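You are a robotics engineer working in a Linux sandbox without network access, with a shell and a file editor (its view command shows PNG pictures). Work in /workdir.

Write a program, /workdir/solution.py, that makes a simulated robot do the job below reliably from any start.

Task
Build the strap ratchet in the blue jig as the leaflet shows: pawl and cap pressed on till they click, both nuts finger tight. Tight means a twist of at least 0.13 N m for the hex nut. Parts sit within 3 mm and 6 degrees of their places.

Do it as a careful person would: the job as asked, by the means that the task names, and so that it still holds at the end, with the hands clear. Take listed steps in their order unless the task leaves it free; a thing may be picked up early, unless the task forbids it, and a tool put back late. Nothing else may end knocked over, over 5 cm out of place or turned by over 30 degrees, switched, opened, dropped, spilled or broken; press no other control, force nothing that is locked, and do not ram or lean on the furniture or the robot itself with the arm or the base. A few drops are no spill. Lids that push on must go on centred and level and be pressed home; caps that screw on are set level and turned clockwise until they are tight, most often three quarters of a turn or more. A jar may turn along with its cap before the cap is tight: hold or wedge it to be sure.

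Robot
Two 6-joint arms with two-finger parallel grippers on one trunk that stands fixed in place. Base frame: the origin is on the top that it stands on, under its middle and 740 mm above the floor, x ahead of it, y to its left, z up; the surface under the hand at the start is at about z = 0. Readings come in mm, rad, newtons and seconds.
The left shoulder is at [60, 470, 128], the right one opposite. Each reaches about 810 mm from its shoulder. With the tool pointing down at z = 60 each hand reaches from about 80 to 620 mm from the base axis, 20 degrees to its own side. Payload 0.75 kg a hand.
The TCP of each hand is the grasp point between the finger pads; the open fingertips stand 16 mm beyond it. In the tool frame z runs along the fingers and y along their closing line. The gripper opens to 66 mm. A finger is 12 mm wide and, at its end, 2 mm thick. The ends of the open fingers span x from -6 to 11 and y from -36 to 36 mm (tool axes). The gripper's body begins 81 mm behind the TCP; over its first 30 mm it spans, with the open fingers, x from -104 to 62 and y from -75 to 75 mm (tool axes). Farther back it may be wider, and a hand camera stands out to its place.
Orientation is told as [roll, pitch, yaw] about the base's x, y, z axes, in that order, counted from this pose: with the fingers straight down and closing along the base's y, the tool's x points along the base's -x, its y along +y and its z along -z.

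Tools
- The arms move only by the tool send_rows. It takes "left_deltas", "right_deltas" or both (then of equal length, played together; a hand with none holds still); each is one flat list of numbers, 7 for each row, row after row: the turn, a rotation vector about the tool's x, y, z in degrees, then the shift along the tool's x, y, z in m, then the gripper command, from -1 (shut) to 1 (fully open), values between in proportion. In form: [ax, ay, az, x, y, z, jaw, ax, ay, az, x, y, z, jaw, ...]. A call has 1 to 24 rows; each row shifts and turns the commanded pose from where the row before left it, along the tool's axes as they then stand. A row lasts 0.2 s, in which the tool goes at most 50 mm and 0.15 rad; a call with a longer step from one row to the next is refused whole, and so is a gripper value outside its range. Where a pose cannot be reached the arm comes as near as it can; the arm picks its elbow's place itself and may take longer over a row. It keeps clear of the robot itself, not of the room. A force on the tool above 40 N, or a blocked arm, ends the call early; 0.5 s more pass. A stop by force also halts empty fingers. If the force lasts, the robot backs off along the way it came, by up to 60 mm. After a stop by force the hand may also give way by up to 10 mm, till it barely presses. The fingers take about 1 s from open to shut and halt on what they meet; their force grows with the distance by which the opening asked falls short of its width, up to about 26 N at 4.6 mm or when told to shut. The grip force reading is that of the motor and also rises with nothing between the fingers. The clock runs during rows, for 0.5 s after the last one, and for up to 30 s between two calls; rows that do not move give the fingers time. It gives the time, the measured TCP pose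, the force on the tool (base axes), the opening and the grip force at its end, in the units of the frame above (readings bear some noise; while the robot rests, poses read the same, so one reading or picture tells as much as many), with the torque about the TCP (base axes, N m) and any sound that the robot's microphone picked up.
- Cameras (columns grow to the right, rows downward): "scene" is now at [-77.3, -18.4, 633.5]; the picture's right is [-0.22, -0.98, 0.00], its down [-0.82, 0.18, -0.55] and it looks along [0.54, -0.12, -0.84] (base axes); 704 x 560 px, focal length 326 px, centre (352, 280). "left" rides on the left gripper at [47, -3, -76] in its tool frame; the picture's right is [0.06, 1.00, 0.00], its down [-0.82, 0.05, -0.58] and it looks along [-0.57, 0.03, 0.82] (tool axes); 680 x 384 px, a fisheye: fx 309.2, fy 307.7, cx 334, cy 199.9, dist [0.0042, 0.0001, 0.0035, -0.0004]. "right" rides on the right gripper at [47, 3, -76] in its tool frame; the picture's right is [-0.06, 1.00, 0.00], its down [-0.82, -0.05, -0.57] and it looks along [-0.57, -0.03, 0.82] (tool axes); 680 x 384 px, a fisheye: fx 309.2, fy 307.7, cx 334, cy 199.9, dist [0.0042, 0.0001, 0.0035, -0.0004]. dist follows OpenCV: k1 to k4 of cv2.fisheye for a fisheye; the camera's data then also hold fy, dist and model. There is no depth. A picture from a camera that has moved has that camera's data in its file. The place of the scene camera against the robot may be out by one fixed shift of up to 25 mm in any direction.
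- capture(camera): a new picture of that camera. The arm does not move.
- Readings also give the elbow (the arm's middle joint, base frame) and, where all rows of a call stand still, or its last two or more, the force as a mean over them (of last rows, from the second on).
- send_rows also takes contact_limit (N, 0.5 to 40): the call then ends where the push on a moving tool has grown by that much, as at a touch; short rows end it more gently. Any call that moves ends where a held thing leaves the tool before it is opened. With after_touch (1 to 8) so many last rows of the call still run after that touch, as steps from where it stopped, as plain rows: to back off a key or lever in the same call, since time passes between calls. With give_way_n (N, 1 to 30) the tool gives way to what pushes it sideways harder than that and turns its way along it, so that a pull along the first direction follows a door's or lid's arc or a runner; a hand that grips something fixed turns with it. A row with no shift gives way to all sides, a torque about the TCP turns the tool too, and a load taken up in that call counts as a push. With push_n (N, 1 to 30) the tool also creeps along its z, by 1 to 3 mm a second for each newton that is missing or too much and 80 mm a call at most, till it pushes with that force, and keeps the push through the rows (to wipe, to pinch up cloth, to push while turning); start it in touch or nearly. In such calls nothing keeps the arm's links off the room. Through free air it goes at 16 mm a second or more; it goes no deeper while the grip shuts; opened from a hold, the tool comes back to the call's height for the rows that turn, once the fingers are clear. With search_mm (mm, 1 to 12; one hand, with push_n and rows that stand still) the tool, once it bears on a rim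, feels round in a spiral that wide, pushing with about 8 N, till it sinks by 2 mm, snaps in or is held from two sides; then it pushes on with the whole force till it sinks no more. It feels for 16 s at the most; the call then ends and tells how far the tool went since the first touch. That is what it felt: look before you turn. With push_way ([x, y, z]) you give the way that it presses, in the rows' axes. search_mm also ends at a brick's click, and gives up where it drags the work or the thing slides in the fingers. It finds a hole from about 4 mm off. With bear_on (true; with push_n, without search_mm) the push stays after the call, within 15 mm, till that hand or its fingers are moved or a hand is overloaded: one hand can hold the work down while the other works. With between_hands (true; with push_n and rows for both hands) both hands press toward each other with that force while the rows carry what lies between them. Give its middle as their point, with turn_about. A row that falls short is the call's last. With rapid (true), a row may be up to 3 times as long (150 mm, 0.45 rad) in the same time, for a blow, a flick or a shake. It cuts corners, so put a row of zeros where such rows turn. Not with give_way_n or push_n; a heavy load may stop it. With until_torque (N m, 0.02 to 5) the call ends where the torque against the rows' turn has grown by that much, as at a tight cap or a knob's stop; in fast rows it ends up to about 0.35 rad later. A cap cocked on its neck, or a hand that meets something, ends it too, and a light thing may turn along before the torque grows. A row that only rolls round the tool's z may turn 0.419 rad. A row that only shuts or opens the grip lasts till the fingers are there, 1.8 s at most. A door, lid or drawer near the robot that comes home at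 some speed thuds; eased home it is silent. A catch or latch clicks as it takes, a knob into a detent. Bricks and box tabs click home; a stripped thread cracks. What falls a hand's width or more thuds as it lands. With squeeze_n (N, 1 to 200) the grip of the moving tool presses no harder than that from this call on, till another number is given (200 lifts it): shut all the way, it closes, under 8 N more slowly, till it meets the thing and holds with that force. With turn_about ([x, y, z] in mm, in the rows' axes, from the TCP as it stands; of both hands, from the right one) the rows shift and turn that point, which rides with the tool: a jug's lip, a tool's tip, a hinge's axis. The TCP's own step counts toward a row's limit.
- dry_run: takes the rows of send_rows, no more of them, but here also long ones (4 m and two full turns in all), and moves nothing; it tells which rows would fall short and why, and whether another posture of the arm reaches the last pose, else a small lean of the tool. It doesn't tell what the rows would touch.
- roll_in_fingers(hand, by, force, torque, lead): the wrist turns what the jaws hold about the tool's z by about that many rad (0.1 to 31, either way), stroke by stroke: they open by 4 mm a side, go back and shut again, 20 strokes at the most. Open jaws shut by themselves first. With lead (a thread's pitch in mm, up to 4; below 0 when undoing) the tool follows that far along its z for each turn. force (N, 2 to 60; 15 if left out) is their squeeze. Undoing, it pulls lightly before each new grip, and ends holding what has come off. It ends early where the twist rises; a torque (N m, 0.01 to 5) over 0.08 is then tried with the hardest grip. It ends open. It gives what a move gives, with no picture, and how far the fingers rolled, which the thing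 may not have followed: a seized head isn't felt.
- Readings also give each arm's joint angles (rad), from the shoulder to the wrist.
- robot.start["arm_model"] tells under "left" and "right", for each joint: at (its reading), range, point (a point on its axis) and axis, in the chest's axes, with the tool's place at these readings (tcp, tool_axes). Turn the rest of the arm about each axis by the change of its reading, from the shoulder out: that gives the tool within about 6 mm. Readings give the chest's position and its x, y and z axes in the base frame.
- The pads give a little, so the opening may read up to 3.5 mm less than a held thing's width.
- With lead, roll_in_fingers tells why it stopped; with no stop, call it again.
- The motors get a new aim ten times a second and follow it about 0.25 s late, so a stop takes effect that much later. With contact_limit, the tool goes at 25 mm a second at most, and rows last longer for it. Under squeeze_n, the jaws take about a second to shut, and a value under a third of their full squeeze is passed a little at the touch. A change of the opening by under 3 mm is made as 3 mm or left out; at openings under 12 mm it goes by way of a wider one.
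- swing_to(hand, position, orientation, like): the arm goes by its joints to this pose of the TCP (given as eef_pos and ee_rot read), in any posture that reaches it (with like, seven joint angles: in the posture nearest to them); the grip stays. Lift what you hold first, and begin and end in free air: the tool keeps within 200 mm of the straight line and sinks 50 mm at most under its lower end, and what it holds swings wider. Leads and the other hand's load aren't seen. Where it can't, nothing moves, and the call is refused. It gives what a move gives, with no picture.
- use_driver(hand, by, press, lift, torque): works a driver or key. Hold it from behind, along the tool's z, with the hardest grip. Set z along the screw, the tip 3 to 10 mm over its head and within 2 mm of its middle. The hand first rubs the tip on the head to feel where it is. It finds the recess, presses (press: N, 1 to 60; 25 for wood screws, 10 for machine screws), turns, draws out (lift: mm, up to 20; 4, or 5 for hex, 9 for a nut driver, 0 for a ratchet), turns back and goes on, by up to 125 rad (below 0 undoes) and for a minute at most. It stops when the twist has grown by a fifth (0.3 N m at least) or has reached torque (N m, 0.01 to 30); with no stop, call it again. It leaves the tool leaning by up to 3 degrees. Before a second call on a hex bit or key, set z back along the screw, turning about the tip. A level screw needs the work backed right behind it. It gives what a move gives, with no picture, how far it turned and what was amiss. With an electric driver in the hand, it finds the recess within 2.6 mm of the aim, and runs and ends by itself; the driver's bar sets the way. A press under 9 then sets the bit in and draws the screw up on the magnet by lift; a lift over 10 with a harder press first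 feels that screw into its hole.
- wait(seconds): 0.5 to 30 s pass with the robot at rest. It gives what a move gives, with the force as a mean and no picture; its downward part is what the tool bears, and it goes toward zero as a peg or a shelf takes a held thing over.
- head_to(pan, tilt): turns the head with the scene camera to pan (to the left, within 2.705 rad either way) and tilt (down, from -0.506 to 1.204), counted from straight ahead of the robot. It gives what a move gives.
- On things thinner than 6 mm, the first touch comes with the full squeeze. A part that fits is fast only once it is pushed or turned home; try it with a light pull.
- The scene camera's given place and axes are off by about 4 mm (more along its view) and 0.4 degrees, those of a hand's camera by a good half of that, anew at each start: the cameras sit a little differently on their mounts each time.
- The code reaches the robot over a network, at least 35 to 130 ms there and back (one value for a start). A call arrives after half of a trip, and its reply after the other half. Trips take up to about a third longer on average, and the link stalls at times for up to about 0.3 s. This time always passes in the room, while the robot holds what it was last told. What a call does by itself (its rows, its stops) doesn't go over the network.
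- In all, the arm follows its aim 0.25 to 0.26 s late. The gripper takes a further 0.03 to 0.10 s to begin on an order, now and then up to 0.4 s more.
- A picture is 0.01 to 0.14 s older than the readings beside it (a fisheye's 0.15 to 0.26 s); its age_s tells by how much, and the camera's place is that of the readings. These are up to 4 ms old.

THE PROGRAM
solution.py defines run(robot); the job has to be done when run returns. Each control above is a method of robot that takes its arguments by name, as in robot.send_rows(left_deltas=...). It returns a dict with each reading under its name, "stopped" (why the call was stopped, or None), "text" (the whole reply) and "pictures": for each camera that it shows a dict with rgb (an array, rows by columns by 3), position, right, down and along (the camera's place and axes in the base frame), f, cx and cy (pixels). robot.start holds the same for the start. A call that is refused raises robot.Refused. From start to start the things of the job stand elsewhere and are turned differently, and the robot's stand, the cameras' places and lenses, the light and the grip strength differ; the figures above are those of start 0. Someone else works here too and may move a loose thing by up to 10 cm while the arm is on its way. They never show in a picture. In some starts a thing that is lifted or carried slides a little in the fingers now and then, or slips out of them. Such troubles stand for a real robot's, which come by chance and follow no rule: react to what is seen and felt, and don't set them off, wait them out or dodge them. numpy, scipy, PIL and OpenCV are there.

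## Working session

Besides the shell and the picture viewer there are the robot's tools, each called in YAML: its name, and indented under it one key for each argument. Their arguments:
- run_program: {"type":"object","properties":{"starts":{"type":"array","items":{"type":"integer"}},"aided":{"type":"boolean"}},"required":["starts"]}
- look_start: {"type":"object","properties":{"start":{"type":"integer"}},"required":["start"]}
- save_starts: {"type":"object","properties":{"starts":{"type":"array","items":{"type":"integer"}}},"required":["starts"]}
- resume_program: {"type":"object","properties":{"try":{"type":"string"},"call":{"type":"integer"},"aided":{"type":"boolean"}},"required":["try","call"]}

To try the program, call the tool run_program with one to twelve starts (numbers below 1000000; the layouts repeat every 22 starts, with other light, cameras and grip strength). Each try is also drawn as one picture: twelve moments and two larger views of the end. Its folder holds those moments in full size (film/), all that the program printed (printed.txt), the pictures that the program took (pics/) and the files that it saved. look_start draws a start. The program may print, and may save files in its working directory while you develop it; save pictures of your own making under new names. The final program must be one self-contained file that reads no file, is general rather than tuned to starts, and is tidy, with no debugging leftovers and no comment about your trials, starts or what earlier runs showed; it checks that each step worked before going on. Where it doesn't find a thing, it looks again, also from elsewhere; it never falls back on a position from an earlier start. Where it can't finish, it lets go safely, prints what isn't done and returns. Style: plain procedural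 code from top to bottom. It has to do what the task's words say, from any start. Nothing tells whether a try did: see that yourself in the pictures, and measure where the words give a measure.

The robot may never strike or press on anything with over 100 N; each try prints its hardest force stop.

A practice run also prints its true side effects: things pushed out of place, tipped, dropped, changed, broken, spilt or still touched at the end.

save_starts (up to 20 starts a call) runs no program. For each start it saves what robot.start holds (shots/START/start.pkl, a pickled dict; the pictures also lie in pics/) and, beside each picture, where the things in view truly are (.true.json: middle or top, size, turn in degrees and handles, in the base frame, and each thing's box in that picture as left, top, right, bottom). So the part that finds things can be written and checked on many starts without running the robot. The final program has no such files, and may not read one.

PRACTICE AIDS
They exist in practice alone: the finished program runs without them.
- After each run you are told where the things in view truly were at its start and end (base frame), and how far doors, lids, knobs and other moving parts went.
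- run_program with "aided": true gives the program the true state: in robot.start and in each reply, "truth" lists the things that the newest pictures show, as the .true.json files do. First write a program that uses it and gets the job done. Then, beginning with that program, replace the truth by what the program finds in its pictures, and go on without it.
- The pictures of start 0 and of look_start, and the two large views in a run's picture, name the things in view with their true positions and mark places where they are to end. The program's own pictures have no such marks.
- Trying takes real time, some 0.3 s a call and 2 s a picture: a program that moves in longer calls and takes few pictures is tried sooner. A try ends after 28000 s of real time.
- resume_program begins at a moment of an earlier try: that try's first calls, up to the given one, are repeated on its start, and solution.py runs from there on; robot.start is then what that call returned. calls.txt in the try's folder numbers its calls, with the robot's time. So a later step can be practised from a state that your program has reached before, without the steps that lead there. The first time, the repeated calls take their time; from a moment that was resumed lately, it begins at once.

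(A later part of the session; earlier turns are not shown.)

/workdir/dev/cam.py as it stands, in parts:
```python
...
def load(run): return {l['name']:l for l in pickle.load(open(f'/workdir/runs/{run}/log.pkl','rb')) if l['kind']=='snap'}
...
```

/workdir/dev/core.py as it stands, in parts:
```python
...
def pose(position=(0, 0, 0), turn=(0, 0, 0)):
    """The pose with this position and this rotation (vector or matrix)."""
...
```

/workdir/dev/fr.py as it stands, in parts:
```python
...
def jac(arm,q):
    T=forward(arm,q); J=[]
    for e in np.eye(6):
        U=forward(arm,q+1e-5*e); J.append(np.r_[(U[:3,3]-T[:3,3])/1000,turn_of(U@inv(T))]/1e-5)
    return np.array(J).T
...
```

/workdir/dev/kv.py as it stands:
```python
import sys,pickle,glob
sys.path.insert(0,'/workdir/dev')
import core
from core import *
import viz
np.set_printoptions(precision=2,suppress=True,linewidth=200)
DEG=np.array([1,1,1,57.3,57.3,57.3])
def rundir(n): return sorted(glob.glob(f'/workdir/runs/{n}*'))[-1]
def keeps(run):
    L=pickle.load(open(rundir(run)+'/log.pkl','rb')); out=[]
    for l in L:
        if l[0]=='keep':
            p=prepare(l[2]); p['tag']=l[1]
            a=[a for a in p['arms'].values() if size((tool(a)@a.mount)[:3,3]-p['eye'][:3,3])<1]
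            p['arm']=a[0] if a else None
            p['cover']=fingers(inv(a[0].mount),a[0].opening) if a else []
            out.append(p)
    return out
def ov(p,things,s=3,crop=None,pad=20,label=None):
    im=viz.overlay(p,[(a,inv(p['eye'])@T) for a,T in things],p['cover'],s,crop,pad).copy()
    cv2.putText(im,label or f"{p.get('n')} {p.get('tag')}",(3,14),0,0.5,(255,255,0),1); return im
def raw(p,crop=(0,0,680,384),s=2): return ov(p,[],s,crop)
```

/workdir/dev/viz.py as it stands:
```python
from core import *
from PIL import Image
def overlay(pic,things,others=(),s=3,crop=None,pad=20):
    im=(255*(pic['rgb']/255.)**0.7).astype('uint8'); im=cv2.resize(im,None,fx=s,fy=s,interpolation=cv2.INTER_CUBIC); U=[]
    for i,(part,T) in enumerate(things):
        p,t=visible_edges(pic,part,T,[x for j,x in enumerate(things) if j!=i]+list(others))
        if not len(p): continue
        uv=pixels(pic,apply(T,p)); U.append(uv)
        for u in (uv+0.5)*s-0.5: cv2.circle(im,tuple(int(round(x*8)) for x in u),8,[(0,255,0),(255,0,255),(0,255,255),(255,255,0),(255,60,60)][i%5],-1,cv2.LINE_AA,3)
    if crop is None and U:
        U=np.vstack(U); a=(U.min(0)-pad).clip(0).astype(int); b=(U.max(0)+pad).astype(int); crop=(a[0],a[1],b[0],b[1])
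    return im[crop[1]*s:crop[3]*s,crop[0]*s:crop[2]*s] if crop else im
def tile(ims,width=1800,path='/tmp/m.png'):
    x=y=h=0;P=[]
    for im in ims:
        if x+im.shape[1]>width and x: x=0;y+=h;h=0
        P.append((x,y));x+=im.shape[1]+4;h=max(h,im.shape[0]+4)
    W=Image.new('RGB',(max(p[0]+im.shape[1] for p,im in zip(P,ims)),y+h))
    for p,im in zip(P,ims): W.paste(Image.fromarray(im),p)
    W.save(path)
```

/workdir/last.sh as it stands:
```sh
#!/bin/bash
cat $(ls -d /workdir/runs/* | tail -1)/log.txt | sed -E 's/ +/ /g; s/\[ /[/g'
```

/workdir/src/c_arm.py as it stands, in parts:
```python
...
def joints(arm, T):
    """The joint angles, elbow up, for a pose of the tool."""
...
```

```bash
/workdir/last.sh
```

```text
[30 61s] ===== spool right tilt 20 [0.98 0.76 1.17 0.14 0.88 -0.4 ]
[33 68s] seen spool found 0.92 [-3. -0.98 0.84 0.08 0.05 -0.23]
[35 71s] [1.95 0.93 15.75 0.6 -0.58 0.08]
[36 73s] [-0.38 -0.13 2.66 0.08 0.32 -0.04]
[37 74s] [-0.47 0. 0.97 0.15 0.23 -0.04]
[37 74s] at grasp [-0.47 0. 0.97 0.15 0.23 -0.04]
[38 75s] closed 21.2 26.2 [0.25 -0.74 -0.63 -0.14 0.16 -0.02]
[40 78s] held found 0.81 [-0.3 0.05 0.8 0.16 0.5 -0.01] sd [0.25 0.1 0.38 0.09 0.24 0.23] w 21.2
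[42 83s] arrived [1.06 1.42 17.3 0.45 0.22 0.21] pull [-1.1 1.2 -3.3]
[42 83s] checkpoint held
 need [0. 10.2 -7. 5.8 3.7 2.7] went [0.9 12.9 -13.3 4.9 12.7 -0.6] pull [1.1 6.2 -14.7 3.3 5.1 9.1]
[43 84s] aim 14 [0.07 -0.55 14.16 -0.18 -0.19 0.31] pull [0.4 2.9 1.5]
 need [0. 1.8 12. -0.9 -18.3 3.6] went [1.4 3.7 10.2 -6.2 -19.6 10.5] pull [-0.3 4.3 3.1 1.6 -4.5 2.1]
[44 86s] aim 10 [-0.36 0.53 9.59 0.12 -0.09 -0.22] pull [-0.1 -0.1 -3.2]
 need [0. 0. 9.1 2.3 -9.5 -5.7] went [0.1 2.9 -0.5 2.6 -1.5 -8.3] pull [-0.3 1.4 12.6 8.3 -12.5 -2.3]
[45 87s] aim 7 [-0.85 0.34 8.28 0.12 -0.1 0.18] pull [-1.4 -0.3 -4.3]
 need [0. 0. 14.9 0.2 -16.3 1.4] went [0.3 0.3 15.3 -0.2 -18.3 5.2] pull [-0.6 1.1 12.3 8.7 -10.6 0.9]
[46 88s] aim 4 [-0.27 0.04 3.88 0.15 0.02 -0.2 ] pull [-1.5 -0.7 -4.1]
 need [0. 2.6 1.5 -0.1 -1.9 -3.7] went [-0. 9.1 9.1 5.5 -5.9 -11.7] pull [-0.6 -0.3 4.7 3.1 -6.6 1.9]
[47 90s] aim 2 [1.16 -1.92 -3.86 -0.27 -0.46 0.29] pull [-0.1 0. -1. ]
 need [0. 0. -12.5 -6. 8.2 8.5] went [-0.2 1.1 -15. -3.3 11.9 10. ] pull [-0.5 -1.4 -8.8 -1.4 0.8 7.4]
[48 91s] aim 0 [-0.18 -0.53 -0.04 -0.25 -0.4 -0.12] pull [1.7 1.7 3.8]
 need [0. 0. 11.3 -1.1 -16.2 -3.8] went [-0.5 0.2 10.7 -3.4 -18.6 -1.8] pull [0. -1.6 7.7 0.9 -7.8 -1.6]
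[49 92s] aim -3 [-0.17 0.98 -2.83 0.21 -0.17 -0.12] pull [-0.4 -0.5 -1.3]
[51 96s] arrived [0.71 0.91 17.09 0.19 0.12 0.17] pull [-0.8 0.8 -3.1]
 need [0. 10.9 -8.3 2.6 0.4 2.4] went [1.8 14.6 -13.4 0.4 3.1 0.5] pull [0.1 2. -10.7 2.4 -5.5 6.6]
[52 98s] aim 14 [-0.82 -0.13 13.48 0.02 -0.07 0.26] pull [1.8 3.4 3.1]
 need [0. 0. 12. -2. -13.5 3.8] went [0.1 0.1 9.1 -8. -12. 9. ] pull [0.1 1.9 8.3 -0.9 -7. 1.4]
[53 99s] aim 10 [0.2 1.17 10.81 0.33 -0.15 -0.18] pull [-0.4 -0.9 -3.6]
 need [0. 3.3 7.4 6.4 -8.8 -6.1] went [-0.2 1.1 12.1 4. -10.9 -12.4] pull [0.3 4.2 3.6 8.5 -4.8 0.7]
[54 100s] aim 7 [1.03 0.18 6.69 0.32 -0.21 0.34] pull [-1.4 0.6 -3.1]
 need [0. 5.1 0.9 3.7 -6.4 4.5] went [-0.3 9. 0.4 9.6 -6.9 6.4] pull [0.6 0.3 4.1 2.6 -4.4 5.8]
[55 102s] aim 4 [-0.51 -0.89 2.16 -0.31 -0.02 -0.23] pull [-0.8 0.1 -1.3]
 need [0. 0. 0.5 -4.8 -1. -2.9] went [0. 1.2 0.8 -10.6 0.3 -7.4] pull [0.6 -0.9 3.8 1.5 -5.7 3.3]
[56 103s] aim 2 [1.1 0.73 0.98 0.23 -0.48 0.35] pull [-0.4 0.3 -0.4]
 need [0. 0. 4.7 6.4 -8.6 3.4] went [0.9 0.7 1.7 14.3 -11.3 10.1] pull [-0.3 -1.7 6.8 0.6 -2.9 3.6]
[57 104s] aim 0 [-2.42 -0.91 0.96 -0.31 0.41 -0.47] pull [-0.6 -1.1 -1.3]
 need [0. 1.7 9.3 -9.4 -7. -6.5] went [-0.5 0.3 10.1 -15.3 -5.3 -10.8] pull [0.3 1.6 6. -0.5 -4.6 0.8]
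[58 106s] aim -3 [1.28 0.96 -2.71 0.44 -0.36 0.3 ] pull [-0.5 -0.8 -2.7]
[60 109s] arrived [0.31 2.49 18.21 0.53 0.14 0.18] pull [-2.1 0.4 -4.2]
 need [3.1 4.3 6.1 5.1 -3.6 4.7] went [2.3 6.6 4.7 6.3 -3.2 1.4] pull [2.8 3.1 5.9 4.5 -3.4 6.9]
[61 111s] aim 14 [-0.02 0.32 13.27 -0.03 -0.05 0.12] pull [-2.5 0.3 -3.5]
 need [0. 2. 8.2 2. -11. 0.1] went [-0.6 2.2 3.6 8.7 -2.1 -1.3] pull [3.4 2.9 10.6 -2.2 -12.2 8.3]
[62 112s] aim 10 [-0.17 -1.23 11.14 -0.52 0.03 0.01] pull [-1.5 0.1 -4.6]
 need [0. 3. 9.7 -4.1 -16.7 -1.2] went [1. 2.7 8.9 -16. -15.6 -1.9] pull [2.5 3.4 11.4 2.8 -13.3 -2.9]
[63 113s] aim 7 [1.1 1.53 7.19 0.4 -0.3 0.31] pull [-1.8 0.2 -5. ]
 need [0. 3.3 6.1 9.9 -9.7 1.5] went [-0.4 4.6 8.8 16.2 -15.3 1.9] pull [2.8 2.1 8.7 3.6 -7.7 3.7]
[64 114s] aim 4 [-0.8 -0.59 2.84 -0.29 0.27 -0.2 ] pull [-2.3 0.2 -3.6]
 need [0. 0. 2.4 -4.4 -2. -2.6] went [0.6 -1.1 4.9 -7.1 -2.7 -4.2] pull [2.2 3.2 6.2 -0.7 -7. -1.7]
[65 116s] aim 2 [0.59 -0.11 1.76 0.08 -0.02 0.17] pull [-1.2 0. -3.5]
 need [0. 4. -0.6 1.3 -3.2 2.3] went [0.2 7. -1.3 3.8 1.5 6. ] pull [2. 0.2 6.9 3.7 -11.7 1.6]
[66 117s] aim 0 [0.53 -1.28 -1.66 -0.43 -0.22 -0.2 ] pull [-1.1 1. -1.7]
 need [0. 0. 5.9 -2.4 -13.2 -4.6] went [1.3 -0.5 9.6 -2.5 -21.6 -8.1] pull [0.6 0.7 3.2 -3.2 -3.3 -1.9]
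[67 118s] aim -3 [-0.92 -0.01 -3.44 0.26 0.22 0.21] pull [-0. -0.4 -1.4]
[69 122s] arrived [0.37 2.38 17.8 0.19 0.13 0.29] pull [-2.2 0.5 -3.8]
 need [5.6 -0. 12. -1.5 -6.8 10.7] went [6.1 0.6 12.9 -9.4 -7.4 16.2] pull [3.9 2. 7.2 -0.3 -7.5 3.8]
[70 123s] aim 14 [0.95 0.88 13.21 0.14 -0.38 -0.14] pull [-2. 0.5 -3.1]
 need [0. 1.8 9.1 7.6 -14.1 -6.4] went [0.9 1.1 9.6 10.7 -17.1 -11.3] pull [3. 3.3 6.7 3.6 -4.5 1.7]
[71 124s] aim 10 [-1.04 -0.48 10.49 0.08 0.17 0.23] pull [-2.5 0.2 -3.8]
 need [0. 3.5 5.2 -4.7 -5.9 5.1] went [-0.7 5.2 1.1 -4.6 -0.5 8. ] pull [3.7 1.6 10.8 -3.5 -9.8 5.9]
[72 125s] aim 7 [0.2 0.14 7.19 -0.04 -0.21 -0.17] pull [-1.8 -0.4 -4.1]
 need [0. 1.7 8.8 2.5 -12.9 -5.4] went [1.7 4.4 2.9 -0.4 -7.5 -3.8] pull [2.1 -0.2 16.7 6.4 -15.3 -2.7]
[73 126s] aim 4 [-0.5 -0.19 4.19 0.07 -0.24 0.09] pull [-2.6 -0.4 -4.7]
 need [0. 0. 7.9 -1.4 -9.7 1.2] went [-0.7 0.3 16.8 -1.1 -19.8 -3.8] pull [2.8 -0.4 7.8 -3.8 -5.1 9.3]
[74 128s] aim 2 [0.73 0.18 -0.61 0.3 -0.19 0.14] pull [-1.4 -0.6 -2.2]
 need [0. 0.9 -3.5 2.5 2.3 2.3] went [1.2 0. 0.2 1.7 4.2 11.5] pull [1.6 3.5 -11.9 4. 4. 0.1]
[75 129s] aim 0 [1. -1.43 -0.92 -0.13 -0.29 -0.42] pull [-0. 2.9 2.1]
 need [0. 4.4 0.6 -1.9 -9.5 -7.8] went [-0. 5.3 -7.8 -8.1 -1.6 -15. ] pull [1.6 2.5 -3.5 3.1 -14.9 0.3]
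[76 130s] aim -3 [-0.03 1.43 -1.19 0.64 -0.41 0.53] pull [1. 3.7 0.8]
[78 134s] arrived [1.08 1.91 18.2 0.41 0.11 0.21] pull [-1.6 1.2 -4.2]
 need [3.1 11.1 -5.1 3.1 -1.2 6.2] went [3.1 14.8 -10.1 3.1 -2.9 4.5] pull [2.7 3.7 -10. 3.5 -1.7 7.1]
[79 135s] aim 14 [-1.31 0.97 13.79 0.14 0.14 0.08] pull [-0.2 3.5 1.6]
 need [0. 0. 12.4 1.1 -9.5 -0.1] went [1.1 2.5 15.6 6.3 -9.1 1.3] pull [1.6 1.3 2.9 -1.8 -2.1 5.7]
[80 137s] aim 10 [0.15 -2.13 7.65 -0.45 -0.1 -0.09] pull [-0.7 -0.1 -1.6]
 need [0. 0. 3. -7.5 -9.9 -0.6] went [0.8 1.6 -1.6 -19. 0.5 6.7] pull [0.8 -0.4 7.5 2.8 -12.5 -1.5]
[81 138s] aim 7 [1.91 0.7 6.91 0.29 -0.67 -0.1 ] pull [-0.4 0.7 -1.6]
 need [0. 2.6 7.4 9.6 -15.9 -6.2] went [1.6 1.2 6.3 6.3 -17.5 -1.1] pull [-0.8 5.1 8.6 13.1 -10.9 -6.6]
[82 140s] aim 4 [-0.76 0.21 5.2 0.36 -0.03 -0.16] pull [-1.5 0.5 -4.9]
 need [-3.3 3.3 5.1 8.8 -4.3 -9.6] went [-5.1 6.6 2.5 19.3 -1. -14.8] pull [-1.1 1.9 11.2 2.6 -14.2 -1.4]
[83 141s] aim 2 [-0.52 -0.98 1.13 -0.51 0.09 0.02] pull [0.1 -0.6 -4. ]
 need [0. 0. 4.1 -5. -6.3 0.8] went [-2.1 0. 9.4 -0.5 -11.7 -6.8] pull [1. 1.8 5.9 -8.9 -8.7 6.1]
[84 142s] aim 0 [0.53 0.2 -1.47 -0.27 0.13 0.19] pull [0.8 -0.7 -2.7]
 need [0. 2.3 1.7 2.5 -4.7 1.4] went [0.6 0.8 -0.1 -1.9 0.5 10.2] pull [0.4 3.3 7.6 7. -13.9 -2.6]
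[85 143s] aim -3 [0.67 -0.01 -1.96 -0.4 0.07 -0.29] pull [-0.7 0.9 -3.5]
[85 143s] end wall 59 cpu 1
```

```bash
cd /workdir/dev && cat > fr2.py <<'EOF'
from kv import *
from fr import jac
L=pickle.load(open(rundir('016')+'/log.pkl','rb'))
A=pickle.load(open('/workdir/runs/009_start17/ck_cal.pkl','rb'))['arms']['right']; aim=A.aim; out=[]
for l in L[1:]:
    if l[0]!='send_rows': continue
    for x in np.reshape(l[1]['right_deltas'],(-1,7)): aim=aim@pose(x[3:6]*1000,np.radians(x[:3]))
    r=l[2]; q=np.delete(r['right_joint angles'],2)+[0,.1949,-.194,0,-.002,0]
    out.append(np.r_[(q-joints(A,aim))*1000,jac(A,q).T@np.r_[r['right_force'],r['right_wrist_torque']]])
out=np.array(out); print(len(out))
i=len(out)-64
for nm,n in(('zero',10),('roll',10),('down1',14),('long',10),('side',10),('tiny',10)):
    print(nm)
    for j in(0,3,5): print('  q%d'%j,' '.join('%.0f'%x for x in out[i:i+n,j]),'| tau',' '.join('%.2f'%x for x in out[i:i+n,6+j]))
    for j in(1,2,4): print('  tau%d'%j,' '.join('%.1f'%x for x in out[i:i+n,6+j]))
    i+=n
EOF
python3 fr2.py
```

```text
131
zero
  q0 -2 -2 -2 -2 -2 -2 -2 -2 -2 -2 | tau -0.08 0.02 0.17 -0.02 -0.29 0.14 0.02 0.10 0.05 0.27
  q3 1 1 1 1 1 1 1 1 1 1 | tau 0.06 0.10 0.17 0.07 -0.06 0.12 0.05 0.09 0.12 0.20
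  q5 -6 -6 -6 -6 -6 -6 -6 -6 -6 -6 | tau 0.04 0.05 0.01 0.05 0.02 0.01 0.03 0.02 0.03 0.04
  tau1 -1.1 -1.1 -1.2 -0.9 -1.1 -0.4 -0.6 -0.4 -0.7 -0.5
  tau2 -2.3 -2.3 -2.0 -1.9 -1.6 -1.1 -1.4 -0.7 -0.8 -0.8
  tau4 -0.8 -0.9 -0.6 -0.6 -0.4 -0.4 -0.6 -0.1 -0.1 -0.2
roll
  q0 -2 -2 -2 -2 -2 -2 -2 -2 -2 -2 | tau 0.27 0.07 0.27 -0.08 -0.22 -0.11 -0.17 -0.23 -0.10 -0.10
  q3 1 -1 -1 1 1 1 1 1 -1 -1 | tau 0.20 0.14 0.22 -0.09 -0.15 -0.13 -0.15 -0.07 0.04 0.02
  q5 -8 -10 -12 -8 -9 -11 -13 -6 -8 -10 | tau 0.04 0.01 0.00 -0.03 -0.03 -0.03 -0.01 -0.05 0.01 0.01
  tau1 -0.5 -1.1 -0.9 -0.7 -0.8 -0.6 -0.9 -0.7 -0.5 -0.5
  tau2 -0.7 -2.8 -2.1 -1.6 -2.7 -1.7 -1.8 -2.1 -1.6 -1.5
  tau4 -0.1 -1.1 -0.9 -0.7 -1.3 -0.7 -0.6 -1.0 -0.8 -0.7
down1
  q0 -2 -2 -2 -2 -1 -1 -1 -1 -1 -1 -1 -1 -1 -1 | tau -0.26 -0.31 -0.16 0.05 -0.10 -0.20 -0.19 0.15 0.10 0.16 -0.09 0.24 0.22 -0.54
  q3 -1 -1 -1 -1 -1 -1 -1 -1 -1 -2 -2 -2 -2 -2 | tau -0.03 -0.03 0.01 0.15 -0.01 -0.03 -0.05 0.16 0.12 0.12 0.04 0.15 0.18 -0.19
  q5 -10 -10 -10 -10 -8 -8 -8 -8 -8 -8 -8 -8 -8 -8 | tau 0.01 0.01 0.01 0.05 -0.04 -0.04 -0.05 0.01 0.00 -0.02 0.02 -0.02 -0.01 -0.03
  tau1 -1.0 -1.0 -1.6 -0.9 -1.3 -1.1 -1.2 -1.4 -1.9 -1.5 -1.5 -1.8 -1.5 -1.7
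  tau2 -2.5 -3.1 -3.0 -2.4 -2.6 -2.6 -2.3 -2.5 -2.8 -2.3 -2.1 -2.8 -2.1 -2.0
  tau4 -1.0 -1.4 -1.1 -1.0 -0.9 -1.0 -0.8 -0.8 -0.7 -0.6 -0.4 -0.8 -0.5 -0.2
long
  q0 -1 -1 -1 -1 -0 -0 -0 -0 -0 -0 | tau -0.11 0.13 0.16 -0.12 -0.34 -0.58 -0.19 -0.10 -0.13 0.19
  q3 -2 -2 -2 -2 -2 -2 -2 -2 -2 -2 | tau -0.03 0.09 0.14 -0.03 -0.18 -0.27 -0.07 -0.06 -0.04 0.12
  q5 -8 -7 -7 -7 -7 -7 -7 -7 -7 -7 | tau -0.03 0.00 -0.02 -0.02 -0.07 -0.01 -0.04 -0.02 -0.02 0.01
  tau1 -1.6 -1.9 -1.7 -1.6 -0.8 -1.2 -1.3 -1.6 -1.5 -2.0
  tau2 -1.8 -1.7 -1.9 -1.7 -0.6 -1.3 -1.5 -1.3 -1.1 -2.0
  tau4 -0.2 0.0 -0.3 -0.1 0.2 -0.1 -0.1 0.1 0.2 -0.1
side
  q0 -1 -3 -4 -1 -0 -2 -3 -1 -2 -1 | tau -0.29 -0.02 -0.73 -0.55 0.06 -0.24 -0.26 -0.44 -0.02 -0.15
  q3 -2 -2 -2 -2 -2 -2 -2 -2 -2 -2 | tau -0.10 0.01 -0.35 -0.23 0.04 -0.10 -0.12 -0.22 -0.01 -0.11
  q5 -9 -10 -9 -7 -6 -8 -7 -7 -8 -8 | tau -0.03 -0.02 -0.05 -0.04 -0.03 0.00 -0.02 -0.04 -0.04 -0.03
  tau1 -1.5 -1.4 -1.0 -1.2 -0.7 -0.9 -1.0 -0.5 -0.6 -0.6
  tau2 -1.4 -1.1 -0.2 -1.3 -0.4 -0.1 -0.2 0.9 0.2 0.3
  tau4 -0.1 -0.0 0.5 -0.1 0.1 0.4 0.5 0.9 0.4 0.5
tiny
  q0 -1 -2 -2 -2 -2 -2 -2 -2 0 0 | tau -0.26 0.27 -0.31 -0.13 -0.11 0.25 -0.47 0.18 -0.15 -0.36
  q3 -2 -2 -2 -2 -2 -2 -2 -2 -2 -2 | tau -0.13 0.09 -0.15 -0.05 -0.06 0.05 -0.23 0.09 -0.07 -0.16
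  q5 -8 -8 -8 -8 -8 -8 -8 -8 -8 -8 | tau -0.04 -0.05 -0.01 -0.03 -0.04 -0.02 -0.03 -0.03 -0.00 -0.03
  tau1 -0.4 -0.5 -0.4 -0.3 -0.6 -0.3 -0.5 -0.4 -0.5 -0.5
  tau2 -0.1 -0.2 0.2 0.4 0.0 0.1 0.1 0.1 0.1 0.3
  tau4 0.1 0.2 0.3 0.4 0.3 0.3 0.3 0.3 0.3 0.5
```

```bash
cd /workdir; ls; ls src trials dev; wc -l src/*.py trials/*.py
```

```text
dev
last.sh
mk.sh
pics
runs
shots
solution.py
src
start0
trials
dev:
bundle.py
cam.py
core.py
f1.py
f2.py
f3.py
f4.py
f5.py
fitshape.py
fr.py
fr2.py
h1.py
h2.py
h3.py
jigs.py
kin.py
kv.py
mont.py
params.py
probe_lib.py
s1.py
s2.py
s3.py
s4.py
s5.py
s6.py
s7.py
t_a.py
viz.py

src:
a_geom.py
b_parts.py
c_arm.py
d_look.py
f_plan.py
z_dev.py

trials:
lib.py
t1.py
t2.py
t3.py
t4.py
t5.py
t6.py
  320 src/a_geom.py
  118 src/b_parts.py
  196 src/c_arm.py
  141 src/d_look.py
   70 src/f_plan.py
   58 src/z_dev.py
  182 trials/lib.py
   27 trials/t1.py
   27 trials/t2.py
   21 trials/t3.py
   29 trials/t4.py
   12 trials/t5.py
    5 trials/t6.py
 1206 total
```

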